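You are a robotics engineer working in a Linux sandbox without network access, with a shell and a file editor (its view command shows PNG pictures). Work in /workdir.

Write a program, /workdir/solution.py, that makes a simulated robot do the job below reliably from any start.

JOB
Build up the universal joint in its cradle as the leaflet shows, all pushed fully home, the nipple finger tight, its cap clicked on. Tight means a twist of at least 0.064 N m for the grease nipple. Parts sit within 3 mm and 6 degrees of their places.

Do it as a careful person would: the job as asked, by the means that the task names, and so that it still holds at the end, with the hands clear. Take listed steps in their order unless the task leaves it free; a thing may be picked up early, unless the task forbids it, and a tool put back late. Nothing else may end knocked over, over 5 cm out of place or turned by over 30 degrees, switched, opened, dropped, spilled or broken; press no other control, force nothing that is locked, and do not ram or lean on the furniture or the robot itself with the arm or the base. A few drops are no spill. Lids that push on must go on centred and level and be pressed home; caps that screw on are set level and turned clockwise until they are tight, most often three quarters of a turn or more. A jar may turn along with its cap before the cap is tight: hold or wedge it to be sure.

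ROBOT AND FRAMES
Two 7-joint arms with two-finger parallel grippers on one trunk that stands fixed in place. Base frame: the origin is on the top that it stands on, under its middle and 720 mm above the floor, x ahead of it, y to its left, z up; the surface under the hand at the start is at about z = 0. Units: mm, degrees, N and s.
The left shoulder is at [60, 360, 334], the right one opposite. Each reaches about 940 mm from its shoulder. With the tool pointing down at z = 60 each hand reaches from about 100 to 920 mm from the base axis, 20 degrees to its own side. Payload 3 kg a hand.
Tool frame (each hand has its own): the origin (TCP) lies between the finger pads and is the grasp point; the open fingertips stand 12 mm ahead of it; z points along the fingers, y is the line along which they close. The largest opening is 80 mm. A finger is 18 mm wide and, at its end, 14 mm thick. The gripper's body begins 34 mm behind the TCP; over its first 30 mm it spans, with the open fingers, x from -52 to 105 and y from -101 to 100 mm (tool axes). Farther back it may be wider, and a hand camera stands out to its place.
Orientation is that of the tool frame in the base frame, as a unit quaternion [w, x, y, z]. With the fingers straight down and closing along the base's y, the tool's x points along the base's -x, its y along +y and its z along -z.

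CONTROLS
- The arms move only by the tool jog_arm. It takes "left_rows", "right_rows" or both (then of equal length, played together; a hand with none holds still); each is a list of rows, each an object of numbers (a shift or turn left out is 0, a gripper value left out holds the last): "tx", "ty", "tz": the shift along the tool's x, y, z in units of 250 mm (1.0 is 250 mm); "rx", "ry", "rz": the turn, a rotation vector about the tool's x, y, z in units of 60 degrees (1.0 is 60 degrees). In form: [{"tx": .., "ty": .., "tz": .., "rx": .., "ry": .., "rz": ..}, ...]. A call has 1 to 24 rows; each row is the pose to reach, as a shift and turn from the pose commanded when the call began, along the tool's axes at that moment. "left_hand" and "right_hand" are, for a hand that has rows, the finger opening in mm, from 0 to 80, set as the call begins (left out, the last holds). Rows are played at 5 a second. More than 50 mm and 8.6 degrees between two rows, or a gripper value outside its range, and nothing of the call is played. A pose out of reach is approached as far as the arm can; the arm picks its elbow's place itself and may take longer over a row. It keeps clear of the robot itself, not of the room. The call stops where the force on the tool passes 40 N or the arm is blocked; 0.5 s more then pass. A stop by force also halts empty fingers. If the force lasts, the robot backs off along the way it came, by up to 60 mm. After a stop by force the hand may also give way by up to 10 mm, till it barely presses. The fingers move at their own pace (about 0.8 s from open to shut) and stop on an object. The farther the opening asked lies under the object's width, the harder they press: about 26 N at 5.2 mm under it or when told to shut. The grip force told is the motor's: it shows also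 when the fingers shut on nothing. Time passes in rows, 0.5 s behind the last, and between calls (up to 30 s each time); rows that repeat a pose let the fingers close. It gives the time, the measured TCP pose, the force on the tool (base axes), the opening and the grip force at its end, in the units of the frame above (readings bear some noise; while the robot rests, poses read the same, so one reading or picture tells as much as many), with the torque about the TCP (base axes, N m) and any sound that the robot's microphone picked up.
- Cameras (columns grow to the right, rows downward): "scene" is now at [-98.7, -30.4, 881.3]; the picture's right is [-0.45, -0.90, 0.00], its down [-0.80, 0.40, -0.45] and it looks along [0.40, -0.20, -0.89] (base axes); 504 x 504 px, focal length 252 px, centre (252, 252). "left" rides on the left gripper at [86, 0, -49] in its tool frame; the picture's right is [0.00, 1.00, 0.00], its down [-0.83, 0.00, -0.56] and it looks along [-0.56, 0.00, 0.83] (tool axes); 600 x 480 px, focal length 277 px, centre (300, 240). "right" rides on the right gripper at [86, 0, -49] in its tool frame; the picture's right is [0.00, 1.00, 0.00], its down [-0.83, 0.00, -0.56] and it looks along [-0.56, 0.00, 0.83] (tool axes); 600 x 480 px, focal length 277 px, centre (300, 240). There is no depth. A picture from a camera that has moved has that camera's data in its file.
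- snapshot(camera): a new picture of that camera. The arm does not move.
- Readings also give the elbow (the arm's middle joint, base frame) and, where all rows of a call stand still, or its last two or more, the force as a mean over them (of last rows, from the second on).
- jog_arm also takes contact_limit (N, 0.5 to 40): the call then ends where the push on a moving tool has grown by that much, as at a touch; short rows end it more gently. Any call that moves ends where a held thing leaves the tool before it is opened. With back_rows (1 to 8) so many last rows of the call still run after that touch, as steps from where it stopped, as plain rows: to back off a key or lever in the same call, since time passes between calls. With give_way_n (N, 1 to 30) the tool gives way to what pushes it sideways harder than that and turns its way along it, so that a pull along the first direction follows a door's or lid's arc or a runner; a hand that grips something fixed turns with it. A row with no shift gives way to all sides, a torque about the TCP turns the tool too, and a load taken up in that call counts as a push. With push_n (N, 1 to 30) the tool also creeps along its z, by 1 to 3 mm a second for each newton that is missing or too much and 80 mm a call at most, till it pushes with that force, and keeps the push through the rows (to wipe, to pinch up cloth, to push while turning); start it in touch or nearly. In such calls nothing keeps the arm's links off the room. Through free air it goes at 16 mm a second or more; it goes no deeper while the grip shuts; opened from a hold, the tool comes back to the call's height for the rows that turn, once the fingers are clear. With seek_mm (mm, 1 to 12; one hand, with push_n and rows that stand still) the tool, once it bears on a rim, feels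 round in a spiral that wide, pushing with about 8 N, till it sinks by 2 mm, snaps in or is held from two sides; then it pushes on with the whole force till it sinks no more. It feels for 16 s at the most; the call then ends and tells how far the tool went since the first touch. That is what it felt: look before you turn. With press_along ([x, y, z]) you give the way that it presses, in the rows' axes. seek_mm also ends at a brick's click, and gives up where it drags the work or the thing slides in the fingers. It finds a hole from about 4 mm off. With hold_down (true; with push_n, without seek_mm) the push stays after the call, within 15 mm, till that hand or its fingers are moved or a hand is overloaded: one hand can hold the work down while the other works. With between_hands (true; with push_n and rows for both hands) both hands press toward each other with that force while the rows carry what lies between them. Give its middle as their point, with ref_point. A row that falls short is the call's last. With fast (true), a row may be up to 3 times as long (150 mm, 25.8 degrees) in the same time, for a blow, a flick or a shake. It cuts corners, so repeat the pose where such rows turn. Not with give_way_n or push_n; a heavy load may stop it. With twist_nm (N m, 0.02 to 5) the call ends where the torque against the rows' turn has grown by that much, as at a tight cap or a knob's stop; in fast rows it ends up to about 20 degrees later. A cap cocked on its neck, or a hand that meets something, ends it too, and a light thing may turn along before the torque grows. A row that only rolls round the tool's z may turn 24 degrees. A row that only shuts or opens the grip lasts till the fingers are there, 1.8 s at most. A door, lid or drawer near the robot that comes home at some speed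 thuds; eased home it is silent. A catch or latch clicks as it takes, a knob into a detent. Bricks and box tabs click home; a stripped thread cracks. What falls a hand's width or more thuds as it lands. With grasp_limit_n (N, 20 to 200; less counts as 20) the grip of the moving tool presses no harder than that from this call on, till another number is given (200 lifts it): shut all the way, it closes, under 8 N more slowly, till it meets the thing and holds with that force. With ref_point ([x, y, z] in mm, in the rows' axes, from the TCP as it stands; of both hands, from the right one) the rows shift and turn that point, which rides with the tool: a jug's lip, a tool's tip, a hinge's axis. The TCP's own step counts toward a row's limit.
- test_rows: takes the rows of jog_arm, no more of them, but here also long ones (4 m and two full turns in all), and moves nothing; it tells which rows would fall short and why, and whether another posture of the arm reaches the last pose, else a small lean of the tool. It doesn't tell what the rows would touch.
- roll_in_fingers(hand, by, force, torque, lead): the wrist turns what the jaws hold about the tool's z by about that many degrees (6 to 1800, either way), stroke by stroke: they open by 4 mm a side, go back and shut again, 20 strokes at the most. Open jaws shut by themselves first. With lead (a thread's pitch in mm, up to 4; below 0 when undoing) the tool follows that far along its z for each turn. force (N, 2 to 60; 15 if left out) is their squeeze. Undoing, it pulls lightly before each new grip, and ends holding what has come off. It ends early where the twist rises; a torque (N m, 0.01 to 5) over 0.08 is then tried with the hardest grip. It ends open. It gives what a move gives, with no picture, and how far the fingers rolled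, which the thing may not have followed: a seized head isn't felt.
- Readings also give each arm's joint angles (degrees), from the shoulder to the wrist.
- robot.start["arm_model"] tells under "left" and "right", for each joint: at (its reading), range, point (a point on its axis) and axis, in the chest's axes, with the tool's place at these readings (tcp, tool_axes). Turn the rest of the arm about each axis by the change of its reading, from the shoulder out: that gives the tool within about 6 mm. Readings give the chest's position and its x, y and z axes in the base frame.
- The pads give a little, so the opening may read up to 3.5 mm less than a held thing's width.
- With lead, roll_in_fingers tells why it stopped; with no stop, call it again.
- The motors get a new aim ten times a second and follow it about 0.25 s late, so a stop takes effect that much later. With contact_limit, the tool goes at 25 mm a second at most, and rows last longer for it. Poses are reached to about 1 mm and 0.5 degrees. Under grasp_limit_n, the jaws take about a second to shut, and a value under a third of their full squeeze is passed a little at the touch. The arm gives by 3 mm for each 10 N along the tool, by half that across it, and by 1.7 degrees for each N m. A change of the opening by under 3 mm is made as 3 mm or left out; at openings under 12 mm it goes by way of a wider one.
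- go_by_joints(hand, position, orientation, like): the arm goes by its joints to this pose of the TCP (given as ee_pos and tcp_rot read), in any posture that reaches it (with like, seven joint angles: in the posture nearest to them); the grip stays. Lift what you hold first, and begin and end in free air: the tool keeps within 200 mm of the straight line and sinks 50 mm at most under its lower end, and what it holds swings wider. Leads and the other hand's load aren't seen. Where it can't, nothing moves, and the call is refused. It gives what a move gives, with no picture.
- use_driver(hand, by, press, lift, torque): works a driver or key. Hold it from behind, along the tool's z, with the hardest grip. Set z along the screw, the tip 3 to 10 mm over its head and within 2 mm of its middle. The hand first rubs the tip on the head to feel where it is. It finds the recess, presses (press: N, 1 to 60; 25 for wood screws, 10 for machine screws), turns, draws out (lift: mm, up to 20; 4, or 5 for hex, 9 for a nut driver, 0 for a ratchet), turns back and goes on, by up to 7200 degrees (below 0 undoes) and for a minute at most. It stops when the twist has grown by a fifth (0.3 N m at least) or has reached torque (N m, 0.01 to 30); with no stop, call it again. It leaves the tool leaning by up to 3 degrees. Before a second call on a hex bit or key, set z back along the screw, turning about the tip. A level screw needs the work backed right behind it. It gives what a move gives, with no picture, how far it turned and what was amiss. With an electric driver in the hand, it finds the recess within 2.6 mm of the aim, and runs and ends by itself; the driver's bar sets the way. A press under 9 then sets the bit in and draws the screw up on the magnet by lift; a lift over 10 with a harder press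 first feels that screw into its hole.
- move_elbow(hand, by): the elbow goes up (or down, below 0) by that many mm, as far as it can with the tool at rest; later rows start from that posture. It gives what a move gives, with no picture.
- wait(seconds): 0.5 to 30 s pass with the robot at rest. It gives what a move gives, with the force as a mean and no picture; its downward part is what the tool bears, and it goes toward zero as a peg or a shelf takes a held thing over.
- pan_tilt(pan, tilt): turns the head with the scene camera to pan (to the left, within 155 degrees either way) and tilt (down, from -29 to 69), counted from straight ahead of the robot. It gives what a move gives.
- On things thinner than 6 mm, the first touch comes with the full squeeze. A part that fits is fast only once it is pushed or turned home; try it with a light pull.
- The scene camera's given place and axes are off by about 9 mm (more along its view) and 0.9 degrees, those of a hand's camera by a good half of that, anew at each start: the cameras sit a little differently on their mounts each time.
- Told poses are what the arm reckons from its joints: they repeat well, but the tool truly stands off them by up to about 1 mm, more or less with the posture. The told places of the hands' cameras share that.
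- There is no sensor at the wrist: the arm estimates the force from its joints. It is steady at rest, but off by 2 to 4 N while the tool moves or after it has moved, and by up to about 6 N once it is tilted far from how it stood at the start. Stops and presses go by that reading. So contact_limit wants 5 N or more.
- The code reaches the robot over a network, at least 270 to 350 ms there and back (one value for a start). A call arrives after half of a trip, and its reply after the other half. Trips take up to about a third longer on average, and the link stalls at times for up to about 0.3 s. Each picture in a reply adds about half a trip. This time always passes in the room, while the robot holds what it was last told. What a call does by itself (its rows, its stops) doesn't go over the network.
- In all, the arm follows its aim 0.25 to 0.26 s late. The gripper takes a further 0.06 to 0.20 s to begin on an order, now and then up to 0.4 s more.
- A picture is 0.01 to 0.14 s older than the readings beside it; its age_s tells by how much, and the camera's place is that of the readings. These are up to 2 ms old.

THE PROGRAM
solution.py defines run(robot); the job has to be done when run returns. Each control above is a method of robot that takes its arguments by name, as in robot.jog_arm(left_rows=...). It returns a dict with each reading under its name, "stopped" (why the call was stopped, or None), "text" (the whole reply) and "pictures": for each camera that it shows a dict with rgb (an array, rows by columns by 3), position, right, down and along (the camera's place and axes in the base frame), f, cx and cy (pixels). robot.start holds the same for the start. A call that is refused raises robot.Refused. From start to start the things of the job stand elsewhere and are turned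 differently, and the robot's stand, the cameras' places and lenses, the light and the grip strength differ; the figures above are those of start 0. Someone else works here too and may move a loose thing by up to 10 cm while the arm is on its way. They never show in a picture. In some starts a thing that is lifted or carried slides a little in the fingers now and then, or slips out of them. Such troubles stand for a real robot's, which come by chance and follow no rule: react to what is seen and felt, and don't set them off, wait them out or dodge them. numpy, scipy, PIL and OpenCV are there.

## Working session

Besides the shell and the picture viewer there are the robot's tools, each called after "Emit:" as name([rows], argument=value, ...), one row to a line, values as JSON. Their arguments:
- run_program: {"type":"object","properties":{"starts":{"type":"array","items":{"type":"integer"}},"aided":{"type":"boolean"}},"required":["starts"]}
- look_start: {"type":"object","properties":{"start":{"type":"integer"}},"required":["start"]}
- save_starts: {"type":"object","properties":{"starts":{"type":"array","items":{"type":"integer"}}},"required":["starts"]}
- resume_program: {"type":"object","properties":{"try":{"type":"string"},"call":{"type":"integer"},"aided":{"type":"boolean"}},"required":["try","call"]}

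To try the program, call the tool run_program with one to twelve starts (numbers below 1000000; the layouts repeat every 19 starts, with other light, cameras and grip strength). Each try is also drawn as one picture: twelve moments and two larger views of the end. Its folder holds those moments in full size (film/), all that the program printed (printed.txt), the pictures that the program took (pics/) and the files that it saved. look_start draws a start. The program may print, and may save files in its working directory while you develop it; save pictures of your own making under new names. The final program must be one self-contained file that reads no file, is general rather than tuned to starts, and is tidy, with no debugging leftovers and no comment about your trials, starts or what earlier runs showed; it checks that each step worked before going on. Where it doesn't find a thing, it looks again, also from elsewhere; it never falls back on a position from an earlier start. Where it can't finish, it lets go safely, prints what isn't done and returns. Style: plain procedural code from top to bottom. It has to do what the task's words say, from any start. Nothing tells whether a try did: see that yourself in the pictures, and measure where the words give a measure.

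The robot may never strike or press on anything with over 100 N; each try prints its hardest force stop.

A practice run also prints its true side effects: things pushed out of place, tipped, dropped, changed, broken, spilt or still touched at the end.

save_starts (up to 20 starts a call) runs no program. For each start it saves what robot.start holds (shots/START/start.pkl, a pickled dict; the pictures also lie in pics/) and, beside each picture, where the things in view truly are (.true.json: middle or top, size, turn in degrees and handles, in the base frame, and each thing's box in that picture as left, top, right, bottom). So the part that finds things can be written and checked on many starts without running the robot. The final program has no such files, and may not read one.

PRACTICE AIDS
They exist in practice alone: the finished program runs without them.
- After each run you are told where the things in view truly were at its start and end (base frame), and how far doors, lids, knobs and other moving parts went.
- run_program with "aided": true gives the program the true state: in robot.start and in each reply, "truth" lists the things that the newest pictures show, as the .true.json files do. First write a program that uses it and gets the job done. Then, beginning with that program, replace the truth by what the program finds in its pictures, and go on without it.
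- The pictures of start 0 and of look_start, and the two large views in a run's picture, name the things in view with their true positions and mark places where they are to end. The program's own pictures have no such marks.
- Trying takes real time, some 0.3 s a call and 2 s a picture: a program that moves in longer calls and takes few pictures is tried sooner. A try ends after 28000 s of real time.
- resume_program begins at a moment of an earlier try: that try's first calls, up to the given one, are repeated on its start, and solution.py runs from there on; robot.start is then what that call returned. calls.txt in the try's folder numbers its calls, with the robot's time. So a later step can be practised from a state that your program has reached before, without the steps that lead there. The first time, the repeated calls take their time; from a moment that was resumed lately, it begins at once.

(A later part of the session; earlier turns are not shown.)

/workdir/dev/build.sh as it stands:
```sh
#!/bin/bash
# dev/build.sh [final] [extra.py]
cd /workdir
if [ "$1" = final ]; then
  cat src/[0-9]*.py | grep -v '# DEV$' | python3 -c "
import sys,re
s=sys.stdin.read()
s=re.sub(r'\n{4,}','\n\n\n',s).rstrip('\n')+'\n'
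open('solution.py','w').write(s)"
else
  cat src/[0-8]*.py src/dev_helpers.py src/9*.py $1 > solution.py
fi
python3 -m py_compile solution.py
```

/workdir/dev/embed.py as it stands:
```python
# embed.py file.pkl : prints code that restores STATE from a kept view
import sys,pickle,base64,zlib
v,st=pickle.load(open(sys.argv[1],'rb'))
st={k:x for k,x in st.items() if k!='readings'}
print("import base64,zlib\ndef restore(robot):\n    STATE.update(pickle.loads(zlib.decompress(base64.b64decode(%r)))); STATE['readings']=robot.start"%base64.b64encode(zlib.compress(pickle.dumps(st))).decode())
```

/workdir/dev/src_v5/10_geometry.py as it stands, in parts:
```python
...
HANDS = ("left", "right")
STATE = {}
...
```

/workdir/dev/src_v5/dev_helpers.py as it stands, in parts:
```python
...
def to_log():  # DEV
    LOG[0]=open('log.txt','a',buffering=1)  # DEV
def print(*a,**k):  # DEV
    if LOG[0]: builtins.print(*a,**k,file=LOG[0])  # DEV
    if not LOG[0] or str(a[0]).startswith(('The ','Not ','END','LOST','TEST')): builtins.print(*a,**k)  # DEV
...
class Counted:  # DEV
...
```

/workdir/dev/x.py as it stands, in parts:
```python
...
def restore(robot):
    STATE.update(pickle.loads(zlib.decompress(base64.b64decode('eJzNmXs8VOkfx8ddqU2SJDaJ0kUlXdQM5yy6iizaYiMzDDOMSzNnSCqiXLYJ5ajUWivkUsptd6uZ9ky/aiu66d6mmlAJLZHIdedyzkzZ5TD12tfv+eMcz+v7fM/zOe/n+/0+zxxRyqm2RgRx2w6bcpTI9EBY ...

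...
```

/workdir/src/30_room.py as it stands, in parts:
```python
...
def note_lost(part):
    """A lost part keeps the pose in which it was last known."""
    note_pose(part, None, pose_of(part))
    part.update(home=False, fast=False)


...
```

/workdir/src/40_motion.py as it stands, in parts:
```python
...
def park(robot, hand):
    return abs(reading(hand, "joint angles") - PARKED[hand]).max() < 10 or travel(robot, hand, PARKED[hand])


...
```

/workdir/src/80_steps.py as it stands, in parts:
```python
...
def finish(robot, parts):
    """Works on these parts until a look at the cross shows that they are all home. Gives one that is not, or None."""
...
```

```bash
cd /workdir; cut -c1-230 runs/040_start1048/log.txt; ls runs/040_start1048/*.pkl
```

```text
STEP cap [0. 0. 1.] None None 1159.2 calls 0
   begin right merit 0.98 at [ 383.1 -158.7  317.4] z [-0.48 -0.28 -0.83] x [-0.72 -0.41  0.56]
   goq r 1162.4 [382.7, -159.1, 317.6] e [-0.4, -0.4, 0.2, 0.2] F [-0.4, 0.2, 0.5] op 79.7 0.1 J [32, -6, 0, 126, 1, 94, 1] 3  
   kit [ 326.08 -188.63   94.67] [-0.04  0.06 -0.21] []
   begin right merit 0.16 at [ 205.2 -311.6  103.2] z [-0.68  0.39 -0.62] x [-0.53  0.31  0.79]
   goq r 1175.6 [355.3, -297.5, 221.4] e [0.1, -0.4, 0.3, 0.3] F [0.2, 1.3, 1.5] op 79.7 0.0 J [33, 12, -21, 129, 2, 105, -6] 2  
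   goq r 1177.3 [289.2, -411.3, 205.3] e [-0.4, 0.0, -0.1, 0.4] F [1.4, 1.6, 0.8] op 79.7 0.1 J [36, 29, -43, 132, 2, 116, -13] 2  
   goq r 1179.3 [184.9, -378.2, 166.7] e [-0.1, -0.5, 0.1, 0.2] F [1.6, 1.1, 2.6] op 79.7 0.1 J [73, 62, -65, 147, 23, 117, -13] 3  
   goq r 1181.4 [205.4, -311.9, 103.0] e [0.2, -0.3, -0.2, 0.4] F [-1.0, 0.2, 1.0] op 79.7 0.2 J [100, 75, -81, 162, 65, 117, -35] 4  
   jog r 1183.1 [205.2, -312.1, 103.1] e [0.0, -0.5, -0.1, 0.4] F [-0.9, 0.4, 1.1] op 79.7 0.1 J [100, 75, -81, 162, 65, 117, -35]   
   jog r 1185.8 [191.3, -417.3, 103.2] e [-0.2, -0.2, 0.0, 0.2] F [0.7, 2.2, 1.1] op 79.7 0.0 J [78, 79, -78, 160, 57, 109, -53]   
   jog r 1188.5 [298.2, -416.8, 103.1] e [0.4, -0.2, -0.1, 0.2] F [-0.2, 1.2, 1.7] op 79.7 0.1 J [69, 79, -80, 142, 56, 114, -46]   
   examined [ 178. -318.   11.] [2, 3, 4] None []
   loose cap 0.86 [0.86, 0.85, 0.66] [ 180.4 -316.3    7.7] [0. 0. 1.] [0.65 0.76 0.73] [1.   1.   0.99]
STEP cap [0. 0. 1.] None kit 1188.5 calls 15
   plan [0. 0. 1.] 12 0.21 0.21
   begin left merit 0.21 at [ 187.4 -290.3   17.1] z [-0.39  0.   -0.92] x [ 0.92  0.   -0.39]
   goq r 1198.5 [301.4, -334.6, 128.1] e [0.1, -0.6, -0.2, 0.2] F [0.3, 0.2, 1.4] op 79.7 0.0 J [59, 49, -65, 137, 42, 113, -34] 4  
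   goq r 1200.1 [337.3, -275.0, 193.1] e [0.2, -0.4, 0.2, 0.3] F [0.0, -0.4, 0.6] op 79.7 0.1 J [50, 29, -52, 130, 32, 116, -28] 0  
   goq r 1202.6 [377.9, -254.2, 316.0] e [-0.3, -0.1, 0.1, 0.3] F [0.9, 0.9, 0.6] op 79.7 0.1 J [38, 4, -33, 123, 22, 116, -18] 0  
   goq r 1204.2 [376.5, -272.8, 480.2] e [0.3, 0.0, 0.5, 0.3] F [0.8, 1.5, -0.1] op 79.7 0.0 J [26, -20, -16, 117, 11, 115, -9] 0  
   goq r 1206.0 [287.7, -298.7, 646.0] e [-0.2, 0.2, 0.2, 0.3] F [0.6, 0.6, 0.9] op 79.7 0.1 J [14, -45, 0, 110, 0, 115, 0] 0  
   goq l 1209.1 [587.7, 104.8, 430.8] e [0.1, 0.8, 0.7, 0.3] F [-1.2, 0.9, -0.6] op 24.5 0.1 J [11, -1, 11, 108, 14, 66, -56] 10  
   goq l 1211.3 [428.4, -251.2, 401.7] e [-0.0, 0.3, -0.3, 0.2] F [-1.5, 1.4, -1.0] op 24.5 0.0 J [50, 18, 5, 91, 28, 55, -103] 2  
   goq l 1213.1 [210.2, -289.8, 72.4] e [-0.6, 0.5, 0.1, 0.2] F [-1.3, 0.7, -0.6] op 24.5 0.2 J [67, 45, 7, 92, 22, 53, -122] 3  
   resting v5 cap [ 181.63 -317.16    7.56] [ 1.23 -0.82 -0.11] [-0.    0.01  1.  ]      support 0.89 contrast 0.97
   jog l 1217.8 [188.3, -290.6, 19.4] e [-0.3, 0.5, -0.4, 0.4] F [-1.4, 0.7, -1.0] op 78.7 0.0 J [68, 50, 8, 92, 22, 48, -122]   
   jog l 1221.2 [188.7, -290.6, 15.0] e [0.1, 0.5, 2.2, 0.4] F [-1.3, 0.5, -0.5] op 78.7 0.1 J [68, 50, 8, 91, 22, 47, -122]   stopped in row 12 (left hand): the force on the tool changed by as muc
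   jog l 1223.6 [188.7, -290.6, 15.2] e [0.0, 0.0, 0.2, 0.4] F [-1.1, 0.3, -0.9] op 12.7 34.8 J [68, 50, 8, 92, 22, 47, -123]   
   jog l 1225.8 [209.9, -289.5, 87.4] e [0.1, 1.2, -0.2, 0.3] F [-1.8, -0.4, -2.2] op 12.7 34.7 J [65, 43, 9, 93, 20, 53, -122]   
STEP cap [0. 0. 1.] [0. 0. 1.] left 1225.8 calls 29
   begin left merit 0.79 at [ 336.8 -186.1  147.5] z [-0.39  0.   -0.92] x [ 0.92 -0.01 -0.39]
   goq l 1228.0 [327.0, -211.0, 184.2] e [-0.6, -0.2, -0.8, 0.3] F [-1.8, 1.1, -1.3] op 12.7 35.5 J [57, 30, 4, 98, 19, 66, -131] 2  
   goq l 1229.2 [351.4, -186.7, 183.6] e [-1.1, -0.6, -0.7, 0.3] F [-1.8, -0.5, -2.2] op 12.7 35.0 J [54, 29, 3, 99, 19, 66, -134] 0  
   held v6 cap [ 0.32 -0.01  0.31] [-0.  -0.1  0. ]  0.71
   cross v6 [ 329.03 -186.57   93.14] [-0.06 -0.01 -0.46] 0.83
   jog l 1235.3 [336.5, -186.9, 148.3] e [0.5, -0.3, 0.0, 0.2] F [-1.1, 0.2, -1.4] op 12.7 35.3 J [54, 31, 4, 102, 20, 61, -134]   
   cross v7 [ 329.17 -186.72   93.29] [-0.06  0.02 -0.39] 0.79
   jog l 1243.0 [337.3, -186.4, 135.5] e [1.1, 0.3, 6.1, 0.3] F [-0.4, 5.9, 11.2] op 12.7 34.9 J [54, 32, 4, 102, 20, 60, -135]  {'heard': 'snap'} 
   taken to 34.11 snap
   jog l 1246.6 [359.7, -186.3, 184.9] e [-0.0, 0.5, 0.3, 0.3] F [-3.4, 0.8, -1.4] op 23.8 0.0 J [52, 30, 4, 98, 18, 67, -134]   
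   cross v8 [ 329.08 -186.64   93.25] [-0.05 -0.01 -0.39] 0.84
   seated v8 cap [0. 0. 1.] 33.86 tilt 0.2      support 0.86 contrast 0.71
   begin left merit 0.96 at [ 293.  -135.   198.9] z [ 0.28 -0.48 -0.83] x [ 0.41 -0.72  0.56]
   goq l 1251.6 [347.5, -171.3, 187.6] e [0.2, 0.2, 0.1, 0.2] F [-0.2, 0.7, -1.2] op 23.8 0.1 J [72, 17, -10, 123, 10, 31, -154] 0  
   goq l 1253.5 [293.3, -134.6, 199.2] e [0.3, 0.4, 0.3, 0.3] F [-1.4, 1.2, -0.5] op 23.8 0.1 J [93, 8, -27, 148, 1, -9, -174] 2  
   cross v9 [ 329.73 -186.71   92.72] [-0.05 -0.02 -0.61] 0.88
   seated v9 cup [-1. -0. -0.] 55.46 tilt 0.3      support 0.82 contrast 0.82
   cross v9 [ 329.7  -186.7    92.79] [-0.04 -0.01 -0.62] 0.88
   seated v9 cup [1. 0. 0.] 55.87 tilt 0.3      support 0.87 contrast 0.87
   cross v9 [ 329.68 -186.7    92.73] [-0.04  0.   -0.62] 0.88
   seated v9 cup [-0. -1. -0.] 55.48 tilt 0.4      support 0.84 contrast 0.84
   cross v9 [ 329.69 -186.7    92.7 ] [-0.04  0.   -0.62] 0.88
   seated v9 cup [0. 1. 0.] 55.62 tilt 0.6      support 0.82 contrast 0.82
TEST None
   goq l 1261.3 [438.9, -40.9, 238.5] e [0.0, 0.2, 0.2, 0.2] F [-2.4, 1.0, -0.7] op 23.8 0.0 J [71, 1, -24, 142, 1, 12, -133] 4  
   goq l 1263.4 [535.8, 106.9, 294.3] e [0.5, 0.3, 0.0, 0.1] F [-0.7, 1.2, 0.6] op 23.8 0.1 J [44, -6, -16, 136, 0, 33, -92] 2  
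   goq l 1265.3 [558.2, 280.8, 361.5] e [-0.4, 0.5, 0.3, 0.4] F [-0.2, 0.7, -0.1] op 23.8 0.0 J [15, -13, -6, 131, 1, 54, -51] 0  
   goq l 1267.3 [502.9, 438.6, 432.5] e [0.1, 0.5, 0.0, 0.2] F [-1.1, 0.7, -0.7] op 23.8 0.0 J [-9, -20, -1, 125, 0, 75, -10] 0  
runs/040_start1048/marks.pkl
runs/040_start1048/v001.pkl
runs/040_start1048/v002.pkl
runs/040_start1048/v003.pkl
runs/040_start1048/v004.pkl
runs/040_start1048/v005.pkl
runs/040_start1048/v006.pkl
runs/040_start1048/v007.pkl
runs/040_start1048/v008.pkl
runs/040_start1048/v009.pkl
```

```bash
cd /workdir; grep -an "STEP cap" runs/038_start30/log.txt | head -5; grep -an "v09[5-9]" runs/038_start30/log.txt | cut -c1-170; awk 'NR>=430 && NR<=444' runs/038_start30/calls.txt; tail -5 runs/038_start30/log.txt | cut -c1-200
```

```text
576:STEP cap [0. 0. 1.] None None 910.6 calls 403
589:STEP cap [0. 0. 1.] None kit 948.4 calls 417
603:STEP cap [0. 0. 1.] [0. 0. 1.] right 976.6 calls 429
617:STEP cap [0. 0. 1.] [0. 0. 1.] None 996.9 calls 438
430 978.7 s go_by_joints
431 980.3 s go_by_joints
432 980.7 s test_rows
433 981.0 s snapshot
434 985.2 s jog_arm
435 985.5 s snapshot
436 992.8 s jog_arm
437 996.9 s jog_arm
438 997.2 s snapshot
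439 1001.0 s go_by_joints
440 1001.4 s test_rows
441 1001.7 s snapshot
442 1013.6 s go_by_joints
443 1014.0 s test_rows
444 1016.0 s jog_arm
   seated v113 cup [0. 1. 0.] 55.55 tilt 0.6      support 0.85 contrast 0.85
   goq r 1154.6 [389.9, -236.7, 424.6] e [0.2, 0.5, -0.1, 0.1] F [-3.1, 0.6, 1.0] op 80.0 0.0 J [12, -27, 5, 129, 6, 94, 5] 0  
   goq r 1156.2 [287.9, -298.8, 646.0] e [-0.0, 0.0, 0.3, 0.2] F [-1.1, 1.2, 1.2] op 80.0 0.1 J [14, -45, 0, 110, 0, 115, 0] 0  
The universal joint is built up.
END 1156.2 calls 517
```

```bash
cd /workdir; sed -n 603,622p runs/038_start30/log.txt | cut -c1-200; python3 dev/embed.py runs/038_start30/v097.pkl > dev/x.py; cat >> dev/x.py <<'EOF'

def run(robot):
    robot = Counted(robot); to_log()
    restore(robot); STATE["aim"] = {}
    cap = STATE["parts"][-1]
    print("TEST", cap)
    note_lost(cap)
    print("TEST", finish(robot, STATE["parts"]))
    for hand in HANDS: park(robot, hand)
EOF
dev/build.sh dev/x.py
```

```text
STEP cap [0. 0. 1.] [0. 0. 1.] right 976.6 calls 429
   begin right merit 0.71 at [ 285.9 -233.6  149.2] z [-0.56 -0.31 -0.77] x [-0.67 -0.37  0.64]
   goq r 978.7 [475.4, -315.5, 239.3] e [0.1, 0.0, -0.1, 0.3] F [-3.5, 1.4, 0.0] op 13.1 23.9 J [23, -10, -24, 143, 20, 58, 11] 3  
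   goq r 980.3 [308.2, -220.9, 179.8] e [-0.1, 0.1, -0.1, 0.3] F [-2.4, 0.3, 2.1] op 13.1 24.1 J [37, -5, -8, 148, 0, 76, 0] 6  
   held v95 cap [0.06 0.03 0.37] [-0.1 -0.1 -0.1]  0.84
   cross v95 [ 279.85 -235.97   93.85] [ 0.04  0.01 -0.96] 0.88
   jog r 985.2 [285.6, -233.1, 150.3] e [0.1, -0.3, -0.2, 0.2] F [-1.8, 1.2, 2.9] op 13.1 24.4 J [37, -4, -8, 154, 0, 70, 0]   
   cross v96 [ 279.91 -236.12   93.94] [ 0.02 -0.01 -1.01] 0.82
   held v96 cap [ 3.45 -0.05  3.31] [-0.   1.1 -0. ] SLID 0.71
   jog r 992.8 [290.4, -230.0, 136.4] e [0.9, 0.7, 4.3, 0.3] F [-2.0, -0.2, 16.6] op 13.1 23.8 J [37, -2, -7, 154, 0, 67, 0]   
   taken to 32.33 
   jog r 996.9 [322.1, -212.2, 179.1] e [-0.3, -0.0, 0.4, 0.2] F [-3.4, 0.1, -0.6] op 24.0 0.2 J [36, -3, -7, 146, 0, 76, 0]   
   cross v97 [ 279.79 -236.3    94.09] [ 0.01  0.03 -0.98] 0.86
   seated v97 cap [0. 0. 1.] 34.49 tilt 0.3      support 0.22 contrast 0.75
STEP cap [0. 0. 1.] [0. 0. 1.] None 996.9 calls 438
   begin right merit 0.97 at [ 339.  -198.6  303. ] z [-0.48 -0.28 -0.83] x [-0.72 -0.41  0.56]
   goq r 1001.0 [339.3, -198.3, 303.0] e [0.3, 0.3, -0.0, 0.4] F [-2.0, 0.5, 0.0] op 24.0 0.0 J [22, -15, 7, 138, 2, 91, -2] 0  
   kit [ 279.62 -237.19   94.89] [-0.04  0.04 -0.13] []
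   begin right merit 0.98 at [ 332.1 -202.4  193. ] z [-0.48 -0.28 -0.83] x [-0.72 -0.41  0.56]
   goq r 1013.6 [332.7, -202.4, 192.9] e [0.6, -0.0, -0.1, 0.4] F [-1.4, 0.8, 1.5] op 24.0 0.1 J [42, -6, -13, 146, -1, 74, 1] 1  
```

Emit:
resume_program(try="038_start30", call=438, aided=true)

```text
start 30: the program ran to its end; ended at 1103 s after 42 calls; force stops 0; side effects: none; picture: runs/041_start30/film.png
truly, at the start (base frame, mm): needle cup middle [215.0, -385.0, 34.0], turned -90.0 degrees; rubber seal middle [263.0, -7.0, 33.0], turned -90.0 degrees; needle cup middle [215.0, -465.0, 34.0], turned -90.0 degrees; dust ring middle [321.0, -87.0, 33.0], turned -90.0 degrees; needle cup middle [300.0, -385.0, 34.0], turned -90.0 degrees; dust ring middle [379.0, -87.0, 33.0], turned -90.0 degrees; rubber seal middle [379.0, -7.0, 33.0], turned -90.0 degrees; needle cup middle [300.0, -465.0, 34.0], turned -90.0 degrees; grease nipple middle [385.0, -386.0, 33.0], turned -90.0 degrees; dust cap middle [266.0, -324.0, 22.0], turned -54.0 degrees; pebble middle [600.0, -77.0, 5.0], turned 53.0 degrees; pebble middle [605.0, -16.0, 4.0], turned -71.0 degrees; lorry joint cross middle [280.0, -236.0, 94.0], turned -90.0 degrees; pebble middle [561.0, -247.0, 4.0], turned -13.0 degrees; leaflet middle [771.0, 6.0, 133.0], turned -97.0 degrees; flange nut middle [492.0, -275.0, 7.0], turned 0.0 degrees
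truly, at the end (base frame, mm): dust ring middle [280.0, -202.0, 94.0], turned -1.0 degrees; rubber seal middle [280.0, -197.0, 94.0], turned -1.0 degrees; needle cup middle [335.0, -237.0, 94.0], turned -91.0 degrees; dust ring middle [313.0, -236.0, 94.0], turned -91.0 degrees; rubber seal middle [319.0, -237.0, 94.0], turned -91.0 degrees; needle cup middle [224.0, -235.0, 94.0], turned 88.0 degrees; dust ring middle [279.0, -269.0, 94.0], turned 179.0 degrees; rubber seal middle [241.0, -235.0, 94.0], turned 89.0 degrees; needle cup middle [281.0, -180.0, 94.0], turned -1.0 degrees; dust ring middle [246.0, -235.0, 94.0], turned 89.0 degrees; rubber seal middle [279.0, -275.0, 94.0], turned 179.0 degrees; needle cup middle [279.0, -292.0, 94.0], turned 179.0 degrees; grease nipple middle [280.0, -236.0, 117.0], turned 121.0 degrees; dust cap middle [280.0, -236.0, 127.0], turned -17.0 degrees; wing nut middle [300.0, 291.0, 157.0], turned -90.0 degrees; copper washer middle [300.0, 291.0, 143.0], turned -90.0 degrees
truly, parts that move: ball stud turns from 0 (shut) to 22 (open) degrees: -0 at the start, -0 to -0 on the way, -0 at the end
TEST {'kind': 'cap', 'on': 'cross', 'pose': (array([ 0.00000000e+00, -2.84217094e-14,  3.23304844e+01]), array([[ 1.00000000e+00,  1.25603708e-18,  3.76099128e-20],
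       [ 1.25603708e-18,  1.00000000e+00, -2.76427524e-20],
       [ 3.76099128e-20, -2.76427524e-20,  1.00000000e+00]])), 'goal': array([0., 0., 1.]), 'seat': array([0., 0., 1.]), 'misses': 0, 'fast': False, 'home': False, 'taken at': array([-1.28476634,  0.        , 11.16674685])}
TEST None
```

```bash
cd /workdir; grep -av "goq" runs/041_start30/log.txt | cut -c1-210 | head -60
```

```text
TEST {'kind': 'cap', 'on': 'cross', 'pose': (array([ 0.00000000e+00, -2.84217094e-14,  3.23304844e+01]), array([[ 1.00000000e+00,  1.25603708e-18,  3.76099128e-20],
       [ 1.25603708e-18,  1.00000000e+00, -2.76427524e-20],
       [ 3.76099128e-20, -2.76427524e-20,  1.00000000e+00]])), 'goal': array([0., 0., 1.]), 'seat': array([0., 0., 1.]), 'misses': 0, 'fast': False, 'home': False, 'taken at': array([-1.28476634,  0.        , 1
STEP cap [0. 0. 1.] [0. 0. 1.] None 997.2 calls 0
   begin right merit 0.97 at [ 339.1 -198.5  302.9] z [-0.48 -0.28 -0.83] x [-0.72 -0.41  0.56]
   kit [ 279.52 -238.84   94.84] [-0.04  0.04 -0.11] []
   begin right merit 0.98 at [ 332.2 -202.4  192.8] z [-0.48 -0.28 -0.83] x [-0.72 -0.41  0.56]
   jog r 1016.1 [332.5, -202.1, 192.6] e [0.3, 0.3, -0.2, 0.1] F [-1.5, -0.4, 1.7] op 80.0 0.2 J [41, -6, -11, 146, -1, 74, 1]   
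   cross v2 [ 279.64 -236.32   93.91] [ 0.02  0.01 -0.99] 0.84
   seated v2 cap [0. 0. 1.] 33.75 tilt 0.2      support 0.25 contrast 0.77
   begin left merit 0.94 at [ 283.  -161.3  219. ] z [-0.48 -0.28 -0.83] x [-0.72 -0.41  0.56]
   jog l 1030.6 [283.1, -161.4, 218.5] e [0.1, -0.1, -0.5, 0.2] F [0.6, 1.3, 0.3] op 80.0 0.0 J [54, 13, 4, 121, 42, 55, 61]   
   jog l 1033.4 [271.6, -267.1, 218.7] e [-0.2, -0.1, -0.3, 0.2] F [-0.8, 1.8, 1.2] op 80.0 0.0 J [58, 27, 7, 102, 38, 56, 71]   
   jog l 1036.2 [378.3, -264.1, 219.0] e [0.3, 0.0, 0.0, 0.2] F [1.5, 0.0, 1.5] op 80.0 0.2 J [52, 36, 4, 87, 35, 65, 68]   
   examined [ 277. -237.  122.] [3, 4, 5] None [('grease nipple', [280.0, -236.0, 117.0], 121.0, 0), ('dust cap', [283.0, -234.0, 132.0], 47.0, 35), ('lorry joint cross', [280.0, -236.0, 94.0], -91.0, 0)]
   loose cap 0.88 [0.77, 0.65, 0.88] [ 283.4 -234.7  131.7] [0.49 0.29 0.83] [0.91 0.85 0.82] [0.71 0.89 0.95]
STEP cap [0. 0. 1.] [0. 0. 1.] kit 1036.2 calls 19
   plan [0. 0. 1.] 260 1.08 1.08
   begin left merit 1.08 at [ 282.8 -231.6  142.5] z [-0.07 -0.29 -0.95] x [-0.99 -0.06  0.09]
   resting v6 cap [ 283.81 -234.47  131.68] [ 0.45  0.25 -0.05] [0.49 0.29 0.82]      support 0.86 contrast 0.64
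   jog l 1058.7 [283.2, -231.2, 142.7] e [-0.1, 0.1, 0.2, 0.2] F [2.0, -0.1, 1.3] op 26.9 0.2 J [62, 25, 7, 119, 19, 23, 55]   
   jog l 1060.7 [283.1, -231.2, 142.6] e [-0.2, 0.1, 0.1, 0.2] F [2.1, -0.2, 1.4] op 13.1 24.3 J [62, 25, 7, 119, 19, 23, 55]   
   jog l 1062.8 [287.9, -214.6, 214.6] e [0.0, 0.7, -0.3, 0.2] F [-0.6, -0.7, -1.7] op 13.1 24.2 J [61, 15, 7, 122, 18, 31, 57]   
STEP cap [0. 0. 1.] [0. 0. 1.] left 1062.8 calls 25
   begin left merit 0.80 at [ 276.6 -230.9  150.5] z [ 0.2  -0.37 -0.91] x [-0.44  0.79 -0.42]
   held v7 cap [0.22 0.01 0.  ] [ 0.   0.4 -0. ]  0.83
   cross v7 [ 280.62 -236.22   93.22] [-0.09  0.01 -1.07] 0.82
   jog l 1071.5 [277.6, -230.9, 150.0] e [-0.1, -0.1, 0.2, 0.3] F [3.8, 0.7, 2.9] op 13.1 24.2 J [84, 24, -14, 127, 2, 4, 10]   
   cross v8 [ 280.44 -236.23   93.29] [-0.14  0.11 -1.05] 0.78
   jog l 1079.2 [277.3, -231.2, 136.7] e [-0.2, -0.4, 5.8, 0.2] F [0.0, 4.8, 14.2] op 13.1 24.3 J [82, 26, -12, 127, 3, 3, 9]  {'heard': 'snap'} 
   taken to 33.81 snap
   jog l 1082.5 [265.6, -207.3, 184.9] e [0.4, 0.7, -0.1, 0.3] F [1.9, 0.7, 0.6] op 23.0 0.0 J [88, 16, -17, 133, -1, 6, 12]   
   cross v9 [ 280.46 -236.18   93.41] [-0.08  0.09 -1.06] 0.83
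   seated v9 cap [0. 0. 1.] 33.92 tilt 0.3      support 0.80 contrast 0.76
   begin left merit 0.93 at [ 338.9 -241.3  190.5] z [-0.56  0.   -0.83] x [-0.83  0.    0.56]
   cross v10 [ 280.   -236.31   92.86] [-0.01  0.06 -0.9 ] 0.9
   seated v10 cup [-1. -0. -0.] 55.91 tilt 0.6      support 0.86 contrast 0.86
   cross v10 [ 280.01 -236.32   92.86] [-0.02  0.04 -0.89] 0.9
   seated v10 cup [-0. -1. -0.] 55.61 tilt 0.2      support 0.86 contrast 0.86
   cross v10 [ 280.   -236.3    92.78] [ 0.    0.04 -0.88] 0.9
   seated v10 cup [1. 0. 0.] 55.18 tilt 0.8      support 0.97 contrast 0.97
   cross v10 [ 280.02 -236.3    92.81] [-0.    0.03 -0.89] 0.9
   seated v10 cup [0. 1. 0.] 55.36 tilt 0.3      support 0.85 contrast 0.85
TEST None
```

```bash
cd /workdir; cp -r src dev/src_v6; cat src/50_vision.py src/55_models.py
```

```text
# ---------------------------------------------------------------- seeing
# Things are modelled as tubes (centre, axis, half length, outer radius, inner radius), a tube of no length
# being a rim. They are found by laying the rims and the sides of the tubes on the edges in a picture.

NOMINAL_MOUNT = (np.array([86.0, 0.0, -49.3]), about(Y, -34.2) @ about(Z, 90))

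# Edges of a finger in the tool frame, y counted from the face of its pad.
FINGER_EDGES = np.array([[(8.6, 9.5, -4), (8.6, 9.5, 9)], [(8.6, 2, 10), (8.6, 12, 10)],
                         [(8.6, 1.5, -5), (8.6, 8, -5)], [(-8.6, 1.5, -5), (-8.6, 7, -5)]])
FINGER_HULLS = ([(x, y, z) for x in (-9, 9) for y in (0, 14.5) for z in (-5, 10.5)],
                [(x, y, z) for x in (-10.5, 10.5) for y, z in ((9, -5), (15, -5), (28, -20), (8, -34), (28, -34))])


def told_camera(picture):
    axes = np.array([picture["right"], picture["down"], picture["along"]], float).T
    return np.array(picture["position"], float), Rotation.from_matrix(axes).as_matrix()


def view_of(camera, picture):
    view = {"camera": camera, "tool": told_camera(picture), "focal": picture["f"],
            "middle": np.array([picture["cx"], picture["cy"]]) - 0.5,
            "image": cv2.GaussianBlur(np.asarray(picture["rgb"], np.float32), (0, 0), 0.6)}
    if camera in HANDS:
        view["tool"] = shifted(compose(view["tool"], inverse(NOMINAL_MOUNT)), -STATE["told offset"][camera])
        view["opening"] = float(reading(camera, "opening"))
    return view


def take_view(robot, camera):
    view = view_of(camera, robot.snapshot(camera=camera)["pictures"][camera])
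    keep(view)  # DEV
    return view


def camera_of(view):
    return compose(view["tool"], STATE["mount"][view["camera"]])


def project(view, points):
    local = place(inverse(camera_of(view)), points)
    return local[..., :2] / np.maximum(local[..., 2:], 1.0) * view["focal"] + view["middle"]


def sample(image, pixels):
    """Values of an image at an array of pixels; black outside it."""
    flat = np.clip(pixels.reshape(-1, 2), -9, 9999).astype(np.float32)
    grid = np.resize(flat, (len(flat) // 1000 + 1, 1000, 2))
    values = cv2.remap(image, grid, None, cv2.INTER_LINEAR).reshape(-1, image.shape[2])
    return values[:len(flat)].reshape(pixels.shape[:-1] + image.shape[2:])


def fill_hull(mask, view, corners, value):
    if place(inverse(camera_of(view)), corners)[:, 2].min() > 15:
        cv2.fillConvexPoly(mask, cv2.convexHull(project(view, corners).round().astype(np.int32)), value)


def in_sight(view, pixels):
    """Which pixels lie in the picture and clear of the fingers."""
    if "clear" not in view:
        clear = np.zeros(view["image"].shape[:2], np.uint8)
        clear[3:-3, 3:-3] = 1
        for side, hull in itertools.product((-1, 1), FINGER_HULLS):
            fill_hull(clear, view, place(view["tool"], (np.array(hull) + Y * view["opening"] / 2) * [1, side, 1]), 0)
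        view["clear"] = cv2.erode(clear, np.ones((3, 3), np.uint8)).astype(np.float32)[..., None]
    return sample(view["clear"], pixels)[..., 0] > 0.9


def hidden(points, eye, tubes):
    """Which points cannot be seen from the eye for these tubes."""
    centre, axis, half, outer, inner = (np.array(column, float) for column in zip(*tubes))
    start, ray = points[:, None] - centre, (eye - points)[:, None]
    along, rate = (start * axis).sum(-1), (ray * axis).sum(-1) + 1e-9
    ends = (np.multiply.outer([-1, 1], np.maximum(half - 0.1, 0))[:, None] - along) / rate
    first, last = np.maximum(ends.min(axis=0), 0), np.minimum(ends.max(axis=0), 1)
    start, ray = start - along[..., None] * axis, ray - rate[..., None] * axis
    nearest = np.clip(-(start * ray).sum(-1) / ((ray * ray).sum(-1) + 1e-9), first, last)
    radii = [length(start + ray * t[..., None]) for t in (nearest, first, last)]
    return ((first < last) & (radii[0] < outer - 0.1) & (np.maximum(radii[1], radii[2]) > inner + 0.1)).any(axis=1)


def outline(view, tubes, cover=()):
    """Points and directions of what can be seen of the rims and of the sides of the tubes."""
    eye = camera_of(view)[0]
    points, tangents = [np.zeros((0, 3))], [np.zeros((0, 3))]
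    for centre, axis, half, radius, _ in tubes:
        sideways = eye - centre - axis * ((eye - centre) @ axis) + 1e-6
        near, side = unit(sideways), unit(np.cross(axis, sideways))
        spacing = max(length(eye - centre) / 90, 0.8)
        if half == 0:
            angles = np.linspace(0, 2 * np.pi, 2 * int(np.pi * radius / spacing) + 8, endpoint=False)
            radial = np.outer(np.cos(angles), near) + np.outer(np.sin(angles), side)
            points.append(centre + radius * radial)
            tangents.append(np.cross(axis, radial))
        elif length(sideways) > radius:
            cosine = radius / length(sideways)
            run = np.outer(np.linspace(0.8 - half, half - 0.8, int(2 * half / spacing) + 2), axis)
            for sine in (-np.sqrt(1 - cosine ** 2), np.sqrt(1 - cosine ** 2)):
                points.append(centre + run + radius * (cosine * near + sine * side))
                tangents.append(np.tile(axis, (len(run), 1)))
    points, tangents = np.vstack(points), np.vstack(tangents)
    seen = in_sight(view, project(view, points)) & ~hidden(points, eye, list(tubes) + list(cover))
    return points[seen], tangents[seen]


def silhouette(view, tubes, cover=()):
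    """Points that show inside the shape of a part, and points that show just round it."""
    eye, centre = camera_of(view)[0], np.mean([piece[0] for piece in tubes], axis=0)
    size = max(length(middle - centre) + np.hypot(half, outer) for middle, _, half, outer, _ in tubes) + 5
    points = place((centre, upright(unit(centre - eye))), grid((size, size, 0), size / 14))
    points = points[in_sight(view, project(view, points))]
    inside, near, around = (hidden(2 * points - eye, eye, [(middle, axis, half + by, outer + by, inner and inner - by)
                                                           for middle, axis, half, outer, inner in tubes if half])
                            for by in (-0.3, 1.5, 5))
    if cover:
        inside &= ~hidden(points + unit(eye - centre) * (size - 5) * 0.8, eye, cover)
    return points[inside], points[around & ~near]


def normals_of(view, points, tangents):
    return unit(project(view, points + 0.1 * tangents) - project(view, points))[..., ::-1] * [1, -1]


def find_edges(view, points, tangents, reach):
    """For each point, the best edge across its line within reach: its pixel, its normal and a weight."""
    pixels, normals = project(view, points), normals_of(view, points, tangents)
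    across = np.arange(-reach - 1, reach + 1.01, 0.5)
    comb = pixels[:, None] + across[:, None] * normals[:, None]
    profile = sum(sample(view["image"], comb + k * normals[:, None, ::-1] * [1, -1]) for k in (-1.5, 0, 1.5)) / 3
    slope = length(profile[:, 2:] - profile[:, :-2])
    before, at, after = slope[:, :-2], slope[:, 1:-1], slope[:, 2:]
    score = np.where((at > before) & (at >= after), np.sqrt(at) * np.exp(-(across[2:-2] / reach) ** 2), 0)
    best = np.arange(len(points)), score.argmax(axis=1)
    offset = across[2:-2][best[1]] + 0.25 * (before - after)[best] / np.minimum((before - 2 * at + after)[best], -1e-6)
    weight = np.where(score[best] > 0, np.clip(at[best] / 15, 0, 1), 0)
    return pixels + np.clip(offset, -reach, reach)[:, None] * normals, normals, weight


def misfit(view, points, edges):
    return ((project(view, points) - edges[0]) * edges[1]).sum(axis=1) * edges[2]


def support(view, tubes, cover=()):
    """The share of the visible outline that lies on edges; 0 if hardly any of it is visible."""
    points, tangents = outline(view, tubes, cover)
    if len(points) < 5:
        return 0.0
    pixels, _, weight = find_edges(view, points, tangents, 2.5)
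    return float(np.mean((length(pixels - project(view, points)) < 1.2) * np.clip(weight * 2.5 - 0.5, 0, 1)))


def edge_scores(view, points, tangents, blur):
    """For many sets of points, how strongly edges run through them in the directions of the tangents."""
    if blur not in view:
        gx, gy = (cv2.Sobel(view["image"], cv2.CV_32F, *order) / 8 for order in ((1, 0), (0, 1)))
        xx, yy, xy = (gx * gx).sum(-1), (gy * gy).sum(-1), (gx * gy).sum(-1)
        field = np.dstack([xx - yy, 2 * xy]) / (xx + yy + view.get("grain", 30))[..., None]
        view[blur] = cv2.GaussianBlur(field, (0, 0), blur)
    normals = normals_of(view, points, tangents)
    doubled = np.stack([normals[..., 0] ** 2 - normals[..., 1] ** 2, 2 * normals[..., 0] * normals[..., 1]], axis=-1)
    return (sample(view[blur], project(view, points)) * doubled).sum(axis=-1).mean(axis=-1)


def grid(spans, steps):
    """All offsets within these spans."""
    counts = np.floor_divide(spans, steps)
    return np.array(list(itertools.product(*(np.arange(-count, count + 1) for count in counts)))) * steps


def search_pose(views, tubes, poses, shifts, cover=(), blur=1.0, reluctance=0.0, kind=None):
    """Tries each pose of a model at all shifts. Gives the one that matches the pictures best, and its score.

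    With the kind of a part, its colour counts as well as its outline.
    """
    best, best_score = poses[0], -1.0
    for pose in poses:
        scores = -reluctance * (length(shifts) + length(turn_vector(pose[1] @ poses[0][1].T)) / 4)
        for view in views:
            points, tangents = outline(view, moved(tubes, pose), cover)
            if len(points) < 8:
                scores -= 1
                continue
            thin = len(points) // 200 + 1
            scores += edge_scores(view, points[::thin] + shifts[:, None], tangents[::thin], blur)
            if kind in COLOURFUL:
                scores += 0.5 * colour_contrast(view, kind, pose, cover, shifts)
        if scores.max() > best_score:
            best, best_score = shifted(pose, shifts[scores.argmax()]), scores.max()
    return best, best_score


def nudged(pose, change):
    return compose(pose, (change[:3], turn(change[3:])))


def fit_pose(views, tubes, pose, spread, cover=(), reaches=(4, 2.5, 1.5), prior=None):
    """Refines the pose of a model. Spread tells how far it may shift and turn from the prior, in its own axes."""
    prior = prior or pose
    shift, axes = compose(inverse(prior), pose)
    change = np.r_[shift, turn_vector(axes)]
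    for reach in reaches:
        pose = nudged(prior, change)
        found = []
        for view in views:
            points, tangents = outline(view, moved(tubes, pose), cover)
            if len(points):
                found.append((view, place(inverse(pose), points), find_edges(view, points, tangents, reach)))

        def residuals(trial):
            errors = np.concatenate([[0]] + [misfit(view, place(nudged(prior, trial), local), edges)
                                             for view, local, edges in found])
            return np.r_[softened(errors, reach / 4), trial / spread]

        change = least_squares(residuals, change, max_nfev=6).x
    return nudged(prior, change)


def softened(errors, scale):
    """Residuals in which far edges count for little."""
    return np.sign(errors) * scale * np.sqrt(np.log1p((errors / scale) ** 2))


def finger_outline(view):
    ends = FINGER_EDGES + Y * view["opening"] / 2
    points = np.vstack([np.linspace(a, b, 10) * [1, side, 1] for side in (-1, 1) for a, b in ends])
    tangents = np.vstack([np.tile(unit(b - a), (10, 1)) for side in (-1, 1) for a, b in ends])
    return place(view["tool"], points), tangents @ view["tool"][1].T


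# ---------------------------------------------------------------- what things look like

def rims(*pairs):
    return [(Z * z, Z, 0, radius, 0) for z, radius in pairs]


def tube(low, high, outer, inner=0):
    return [(Z * (low + high) / 2, Z, (high - low) / 2, outer, inner)]


def ring(half, outer, inner):
    return tube(-half, half, outer, inner) + rims(*itertools.product((-half, half), (outer, inner)))


JOURNAL_TUBES = tube(9.5, 30.5, 15) + tube(30.5, 61.5, 11) + rims((30.5, 15), (30.5, 11), (61.5, 11), (64, 9.2))
CROSS_TUBES = (rims((CROSS_TOP, 18), (CROSS_TOP, 6.6))
               + [piece for axis in JOURNALS for piece in moved(JOURNAL_TUBES, (np.zeros(3), upright(axis)))])
CROSS_BODY = (tube(-15, 15, 19) + tube(-12, 12, 21) + tube(-7, 7, 23.5) + [(*pin, 0) for pin in PINS]
              + [(axis * 62.7, axis, 1.3, 9.2, 0) for axis in JOURNALS])
CRADLE_TUBES = rims((BOARD_TOP + 6, 42))
PART_TUBES = {"dust ring": ring(2.5, 18, 11.3),
              "seal": ring(3, 17.5, 11.3),
              "cup": tube(-12.7, 12.7, 19) + rims((-13.5, 18.2), (-13.5, 14.3), (-12.7, 19), (9, 19), (13.5, 18.2)),
              "nipple": (tube(-12.5, -5, 5.8) + tube(-5, 2.5, 7.3) + tube(3, 12.5, 2.4)
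                         + rims((-13, 5.8), (3, 7.15), (3, 4.2), (9.9, 3.4), (13, 2.4))),
              "cap": tube(-7, 4.8, 7) + tube(4.8, 7, 5.6) + rims((-7, 7.1), (4.8, 7.1), (7, 5.6))}

# Weights of red, green and blue that bring out a colour. The grey of a cup only stands out against the board.
TINTS = {"red": (1.0, -1.5, 0.0), "blue": (-1.0, 0.0, 1.0), "yellow": (-0.35, 1.7, -1.35),
         "warm": (0.5, 0.5, -1.0), "grey": (-0.5, -0.5, 1.0)}
TINT_RANGE = {"yellow": (0.09, 0.205), "red": (-0.02, 0.2), "grey": (-0.115, -0.08)}
COLOUR = {"dust ring": "yellow", "seal": "red", "cup": "grey", "nipple": "yellow", "cap": "yellow"}
COLOURFUL = ("dust ring", "seal", "nipple", "cap")


def tint(view, colour, points):
    """How much of a colour the picture shows at these points."""
    if colour not in view:
        view[colour] = (view["image"] @ np.float32(TINTS[colour]) / (view["image"].sum(axis=-1) + 30))[..., None]
    return sample(view[colour], project(view, points))[..., 0]


def colour_contrast(view, kind, pose, cover=(), shifts=np.zeros((1, 3))):
    """For each shift of a part, by how much (up to 1) it has more of its colour than what lies round it."""
    shares = []
    for points in silhouette(view, moved(PART_TUBES[kind], pose), cover):
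        tints = tint(view, COLOUR[kind], points[::len(points) // 80 + 1] + shifts[:, None]) if len(points) else [[0]]
        shares.append(np.interp(tints, TINT_RANGE[COLOUR[kind]], (0, 1)).mean(axis=1))
    return shares[0] - shares[1]


def is_seen(view, kind, pose, cover, least):
    """Whether a picture shows a part in this pose: by its outline, and by this much of its colour if it has one."""
    share = support(view, moved(PART_TUBES[kind], pose), cover)
    evidence = colour_contrast(view, kind, pose, cover)[0] if kind in COLOURFUL else share
    print(f'      support {share:.2f} contrast {evidence:.2f}')  # DEV
    shown(view, moved(PART_TUBES[kind], pose), cover)  # DEV
    return share > 0.4 and evidence > least


def circle(radius, count):
    return about(Z, np.arange(count) * 360 / count) @ (X * radius)


def tubes_of(parts):
    return [piece for part in parts for piece in moved(PART_TUBES[part["kind"]], pose_of(part))]


def known_tubes(without=()):
    return moved(CROSS_TUBES + CROSS_BODY, STATE["cross"]) + tubes_of(others(parts_on("kit", "cross"), without))


def with_image(view, image, **more):
    more['n'] = view.get('n')  # DEV
    kept = {key: view[key] for key in ("camera", "tool", "focal", "middle", "opening")}
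    return {**kept, "image": np.float32(image), **more}


def deglared(view, kind):
    """A copy of a view in which, for a dust ring, glare has the colour of brass."""
    image = view["image"].copy()
    if kind == "dust ring":
        image[..., 2] *= np.interp(image[..., :2].min(axis=-1), (210, 235), (1, 0.5))
    return with_image(view, image)


def wiped(view, kind, tubes):
    """A copy of a view without these tubes. For a cup, which has no colour to go by, only strong edges count."""
    known = np.zeros(view["image"].shape[:2], np.uint8)
    for centre, axis, half, radius, _ in tubes:
        rim = centre + circle(radius + 1, 12) @ upright(axis).T
        fill_hull(known, view, np.vstack([rim + axis * (half + 1), rim - axis * (half + 1)]), 1)
    image = cv2.inpaint(deglared(view, kind)["image"].astype(np.uint8), known, 3, cv2.INPAINT_TELEA)
    return with_image(view, image, grain=200 if kind == "cup" else 30)


def cross_model():
    """The cross and the parts that are home on it, in its own frame."""
    fitted = [part for part in parts_on("cross") if part["home"]]
    return CROSS_TUBES + moved(tubes_of(fitted), inverse(STATE["cross"]))


def cross_cover():
    """What else may hide the edges of the cross."""
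    loose = [part for part in parts_on("cross", *HANDS) if not part["home"]]
    return moved(CROSS_BODY, STATE["cross"]) + tubes_of(loose)
```

```bash
cd /workdir; cat src/60_finding.py; dev/build.sh final; wc solution.py; awk 'length>120 {print FILENAME": "FNR": "length": "$0}' solution.py; python3 -m pyflakes solution.py 2>&1 | head
```

```text
# ---------------------------------------------------------------- finding the kit

def spot_kit(view):
    """A rough pose of the kit, from the blue foot of its cradle and its row of red seals; None if they do not show."""
    spots = grid((500, 800, 0), 6) + [550, 0, BOARD_THICKNESS - BOARD_TOP]
    foot = spots[:, None] + Z * (BOARD_TOP + 6)
    blue = tint(view, "blue", foot + circle(28, 8)).mean(axis=1) - tint(view, "blue", foot + circle(58, 8)).mean(axis=1)
    best = np.argsort(-blue)[:300]
    turns = about(Z, np.arange(0, 360, 1.5))
    seals = np.array(HOLDERS["seal"]) + Z * 7
    row = np.vstack([seals, (seals[1:] + seals[:-1]) / 2])
    red = tint(view, "red", spots[best, None, None] + row @ turns.transpose(0, 2, 1))
    stripes = np.sort(red[..., :4])[..., 1:].mean(axis=-1) - red[..., 4:].mean(axis=-1)
    score = stripes + np.minimum(blue[best, None], 0.12) * 2
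    spot, yaw = np.unravel_index(score.argmax(), score.shape)
    print('spot_kit', spots[best[spot]], yaw * 1.5, blue[best[spot]], stripes[spot, yaw])  # DEV
    if blue[best[spot]] > 0.05 and stripes[spot, yaw] > 0.12:
        return spots[best[spot]], turns[yaw]
    return None


def look_from_above(robot, hands, targets, openings=itertools.repeat(None)):
    """Pictures of (point, distance) targets, all taken with the tool turned the same, handy way."""
    options = []
    for hand, yaw, pitch, lean in itertools.product(hands, range(0, 360, 30), (10, 34, 52), (-25, 0, 25)):
        axes = about(Z, yaw) @ DOWN @ about(X, lean) @ about(Y, pitch)
        eye, sight = compose((np.zeros(3), axes), STATE["mount"][hand])
        stroke = [(point - sight @ [0, -0.08 * distance, distance] - eye, axes) for point, distance in targets]
        bonus = angle_between(axes[:, 2], -Z) / 150 - angle_between(sight[:, 2], -Z) / 120
        if ground_gap(balls_of(tool_frames(stroke), [np.vstack([HAND_BALLS, finger_balls(80)])])).min() > 15:
            options += [(merit + bonus, *rest) for merit, *rest in ranked(hand, [stroke[:1] + stroke], [80])]
    hand, stroke = begin_best(robot, options)
    views = []
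    for pose, opening in zip(stroke[1:] if hand else [], openings):
        if pose is not stroke[0] or opening is not None:
            move(robot, hand, (pose, 25), (pose, 25), (pose, 25), opening=opening)
        views.append(take_view(robot, hand))
    return views


def fit_mount(views, cross_views, reaches):
    """Corrects where a camera sits on its hand, from its pictures of the fingers and of the cross."""
    hand, cross = views[0]["camera"], STATE["cross"]
    shift, axes = compose(inverse(NOMINAL_MOUNT), STATE["mount"][hand])
    change = np.r_[shift, turn_vector(axes), np.zeros(6)]
    spread = np.array([6, 6, 6, 0.4, 0.4, 0.4, 9, 9, 5, 0.1, 0.1, 5])

    def adopt(trial):
        STATE["mount"][hand], STATE["cross"] = nudged(NOMINAL_MOUNT, trial[:6]), nudged(cross, trial[6:])

    for reach in reaches:
        fingers = [(view, finger_outline(view)[0], find_edges(view, *finger_outline(view), reach)) for view in views]
        crosses = []
        for view in cross_views:
            view.pop("clear", None)
            points, tangents = outline(view, moved(CROSS_TUBES, STATE["cross"]), cross_cover())
            crosses.append((view, place(inverse(STATE["cross"]), points), find_edges(view, points, tangents, reach)))

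        def residuals(trial):
            adopt(trial)
            errors = [misfit(view, points, edges) for view, points, edges in fingers]
            errors += [misfit(view, place(STATE["cross"], local), edges) for view, local, edges in crosses]
            return np.r_[softened(np.concatenate(errors), reach / 4), trial / spread]

        change = least_squares(residuals, change, max_nfev=8).x
        adopt(change)
    print('   mount', hand, change.round(2))  # DEV


def search_cross(view, span):
    """Looks for the cross up to this far from where it was thought to be."""
    turned = [spun(STATE["cross"], yaw) for yaw in sorted(range(-span // 4, span // 4 + 1, 3), key=abs)]
    STATE["cross"] = search_pose([view], cross_model() + CRADLE_TUBES, turned, grid((span, span, 0), 3), blur=2.0)[0]


def calibrate(robot, hand):
    """Measures the camera's place on the hand, and the pose of the cross. Gives an overview, or None if it fails."""
    centre, own_side = STATE["cross"][0], -Y @ MIRROR[hand]
    targets = [(centre + own_side * 70, 350), (centre, 250), (centre + X * 45, 200), (centre - own_side * 35, 185)]
    views = look_from_above(robot, [hand], targets, (80, 55, 20, 70))
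    if not views:
        return None
    STATE["mount"][hand] = NOMINAL_MOUNT
    shifts, scores = grid((15, 15, 15), 1.5), 0
    for view in views:
        points, tangents = finger_outline(view)
        scores = scores + edge_scores(view, points - (shifts @ view["tool"][1].T)[:, None], tangents, 1.5)
    STATE["mount"][hand] = shifted(NOMINAL_MOUNT, shifts[scores.argmax()])
    fit_mount(views, [], (5, 3))
    search_cross(views[1], 60)
    fit_mount(views, views, (6, 4, 2.5, 1.5))
    # Each arm is a little off in its own way, so the kit is put halfway between what the two have measured.
    STATE["kit"] = (STATE["cross"][0] + (STATE["cross"][0] if hand == "right" else centre)) / 2, STATE["cross"][1]
    supports = [support(view, moved(CROSS_TUBES, STATE["cross"]), cross_cover()) for view in views]
    print('   calibrated', hand, STATE["cross"][0].round(2), turn_vector(STATE["cross"][1]).round(2), np.round(supports, 2))  # DEV
    return views[0] if min(supports) > 0.4 else None


def find_kit(robot):
    """Finds the kit with the head's camera and measures it with those of both hands. Gives their overviews."""
    for pan in (None, 0, -35, 35, -15):
        if pan is None:
            view = view_of("scene", robot.start["pictures"]["scene"])
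        else:
            STATE["readings"] = robot.pan_tilt(pan=pan, tilt=60)
            view = take_view(robot, "scene")
        STATE["kit"] = STATE["cross"] = spot_kit(view)
        if STATE["kit"] is not None:
            overviews = list(itertools.takewhile(bool, (calibrate(robot, hand) for hand in HANDS[::-1])))
            if len(overviews) == len(HANDS):
                return overviews
    return []


 1991 12473 96098 solution.py
solution.py: 1104: 121:     STATE["kit"] = fit_pose(views, waiting + CRADLE_TUBES, pose, np.array([1, 1, 0.01, 0.01, 0.01, 0.5]), (), (2.5, 1.5))
solution.py: 1260: 123:         STATE["cross"] = fit_pose([view], cross_model(), STATE["cross"], np.array([5, 5, 0.3, 0.1, 0.1, 4]), cross_cover())
solution.py: 1479: 126:         ends = [shifted(compose(spun(rest, angle), grip), Z * 3) for rest in rests for angle in spins_round(kind, rest, grip)]
solution.py: 1564: 123:         strokes = [[backed(shifted(press, Z * 5), 50), press, shifted(press, way), backed(shifted(press, way + Z * 8), 50)]
solution.py: 1566: 124:         options += [(min(merit, worth), *rest) for hand in HANDS for merit, *rest in ranked(hand, strokes, [80], [part], 8)]
solution.py: 1579: 121:             gaps = grasp_gaps(grasps + [shifted(grasp, Z * 12) for grasp in grasps], fingers, things) if grasps else [[]]
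solution.py: 1740: 124:     move(robot, hand, (start, 2), (end, max(0.9, length(end[0] - start[0]) / 20)), contact_limit=16 if kind == "cap" else 8)
solution.py: 1966: 122:     score, (centre, _) = max((found for view in overviews for found in spot(view, "cap", 70)), key=lambda found: found[0])
python3.13: No module named pyflakes
```

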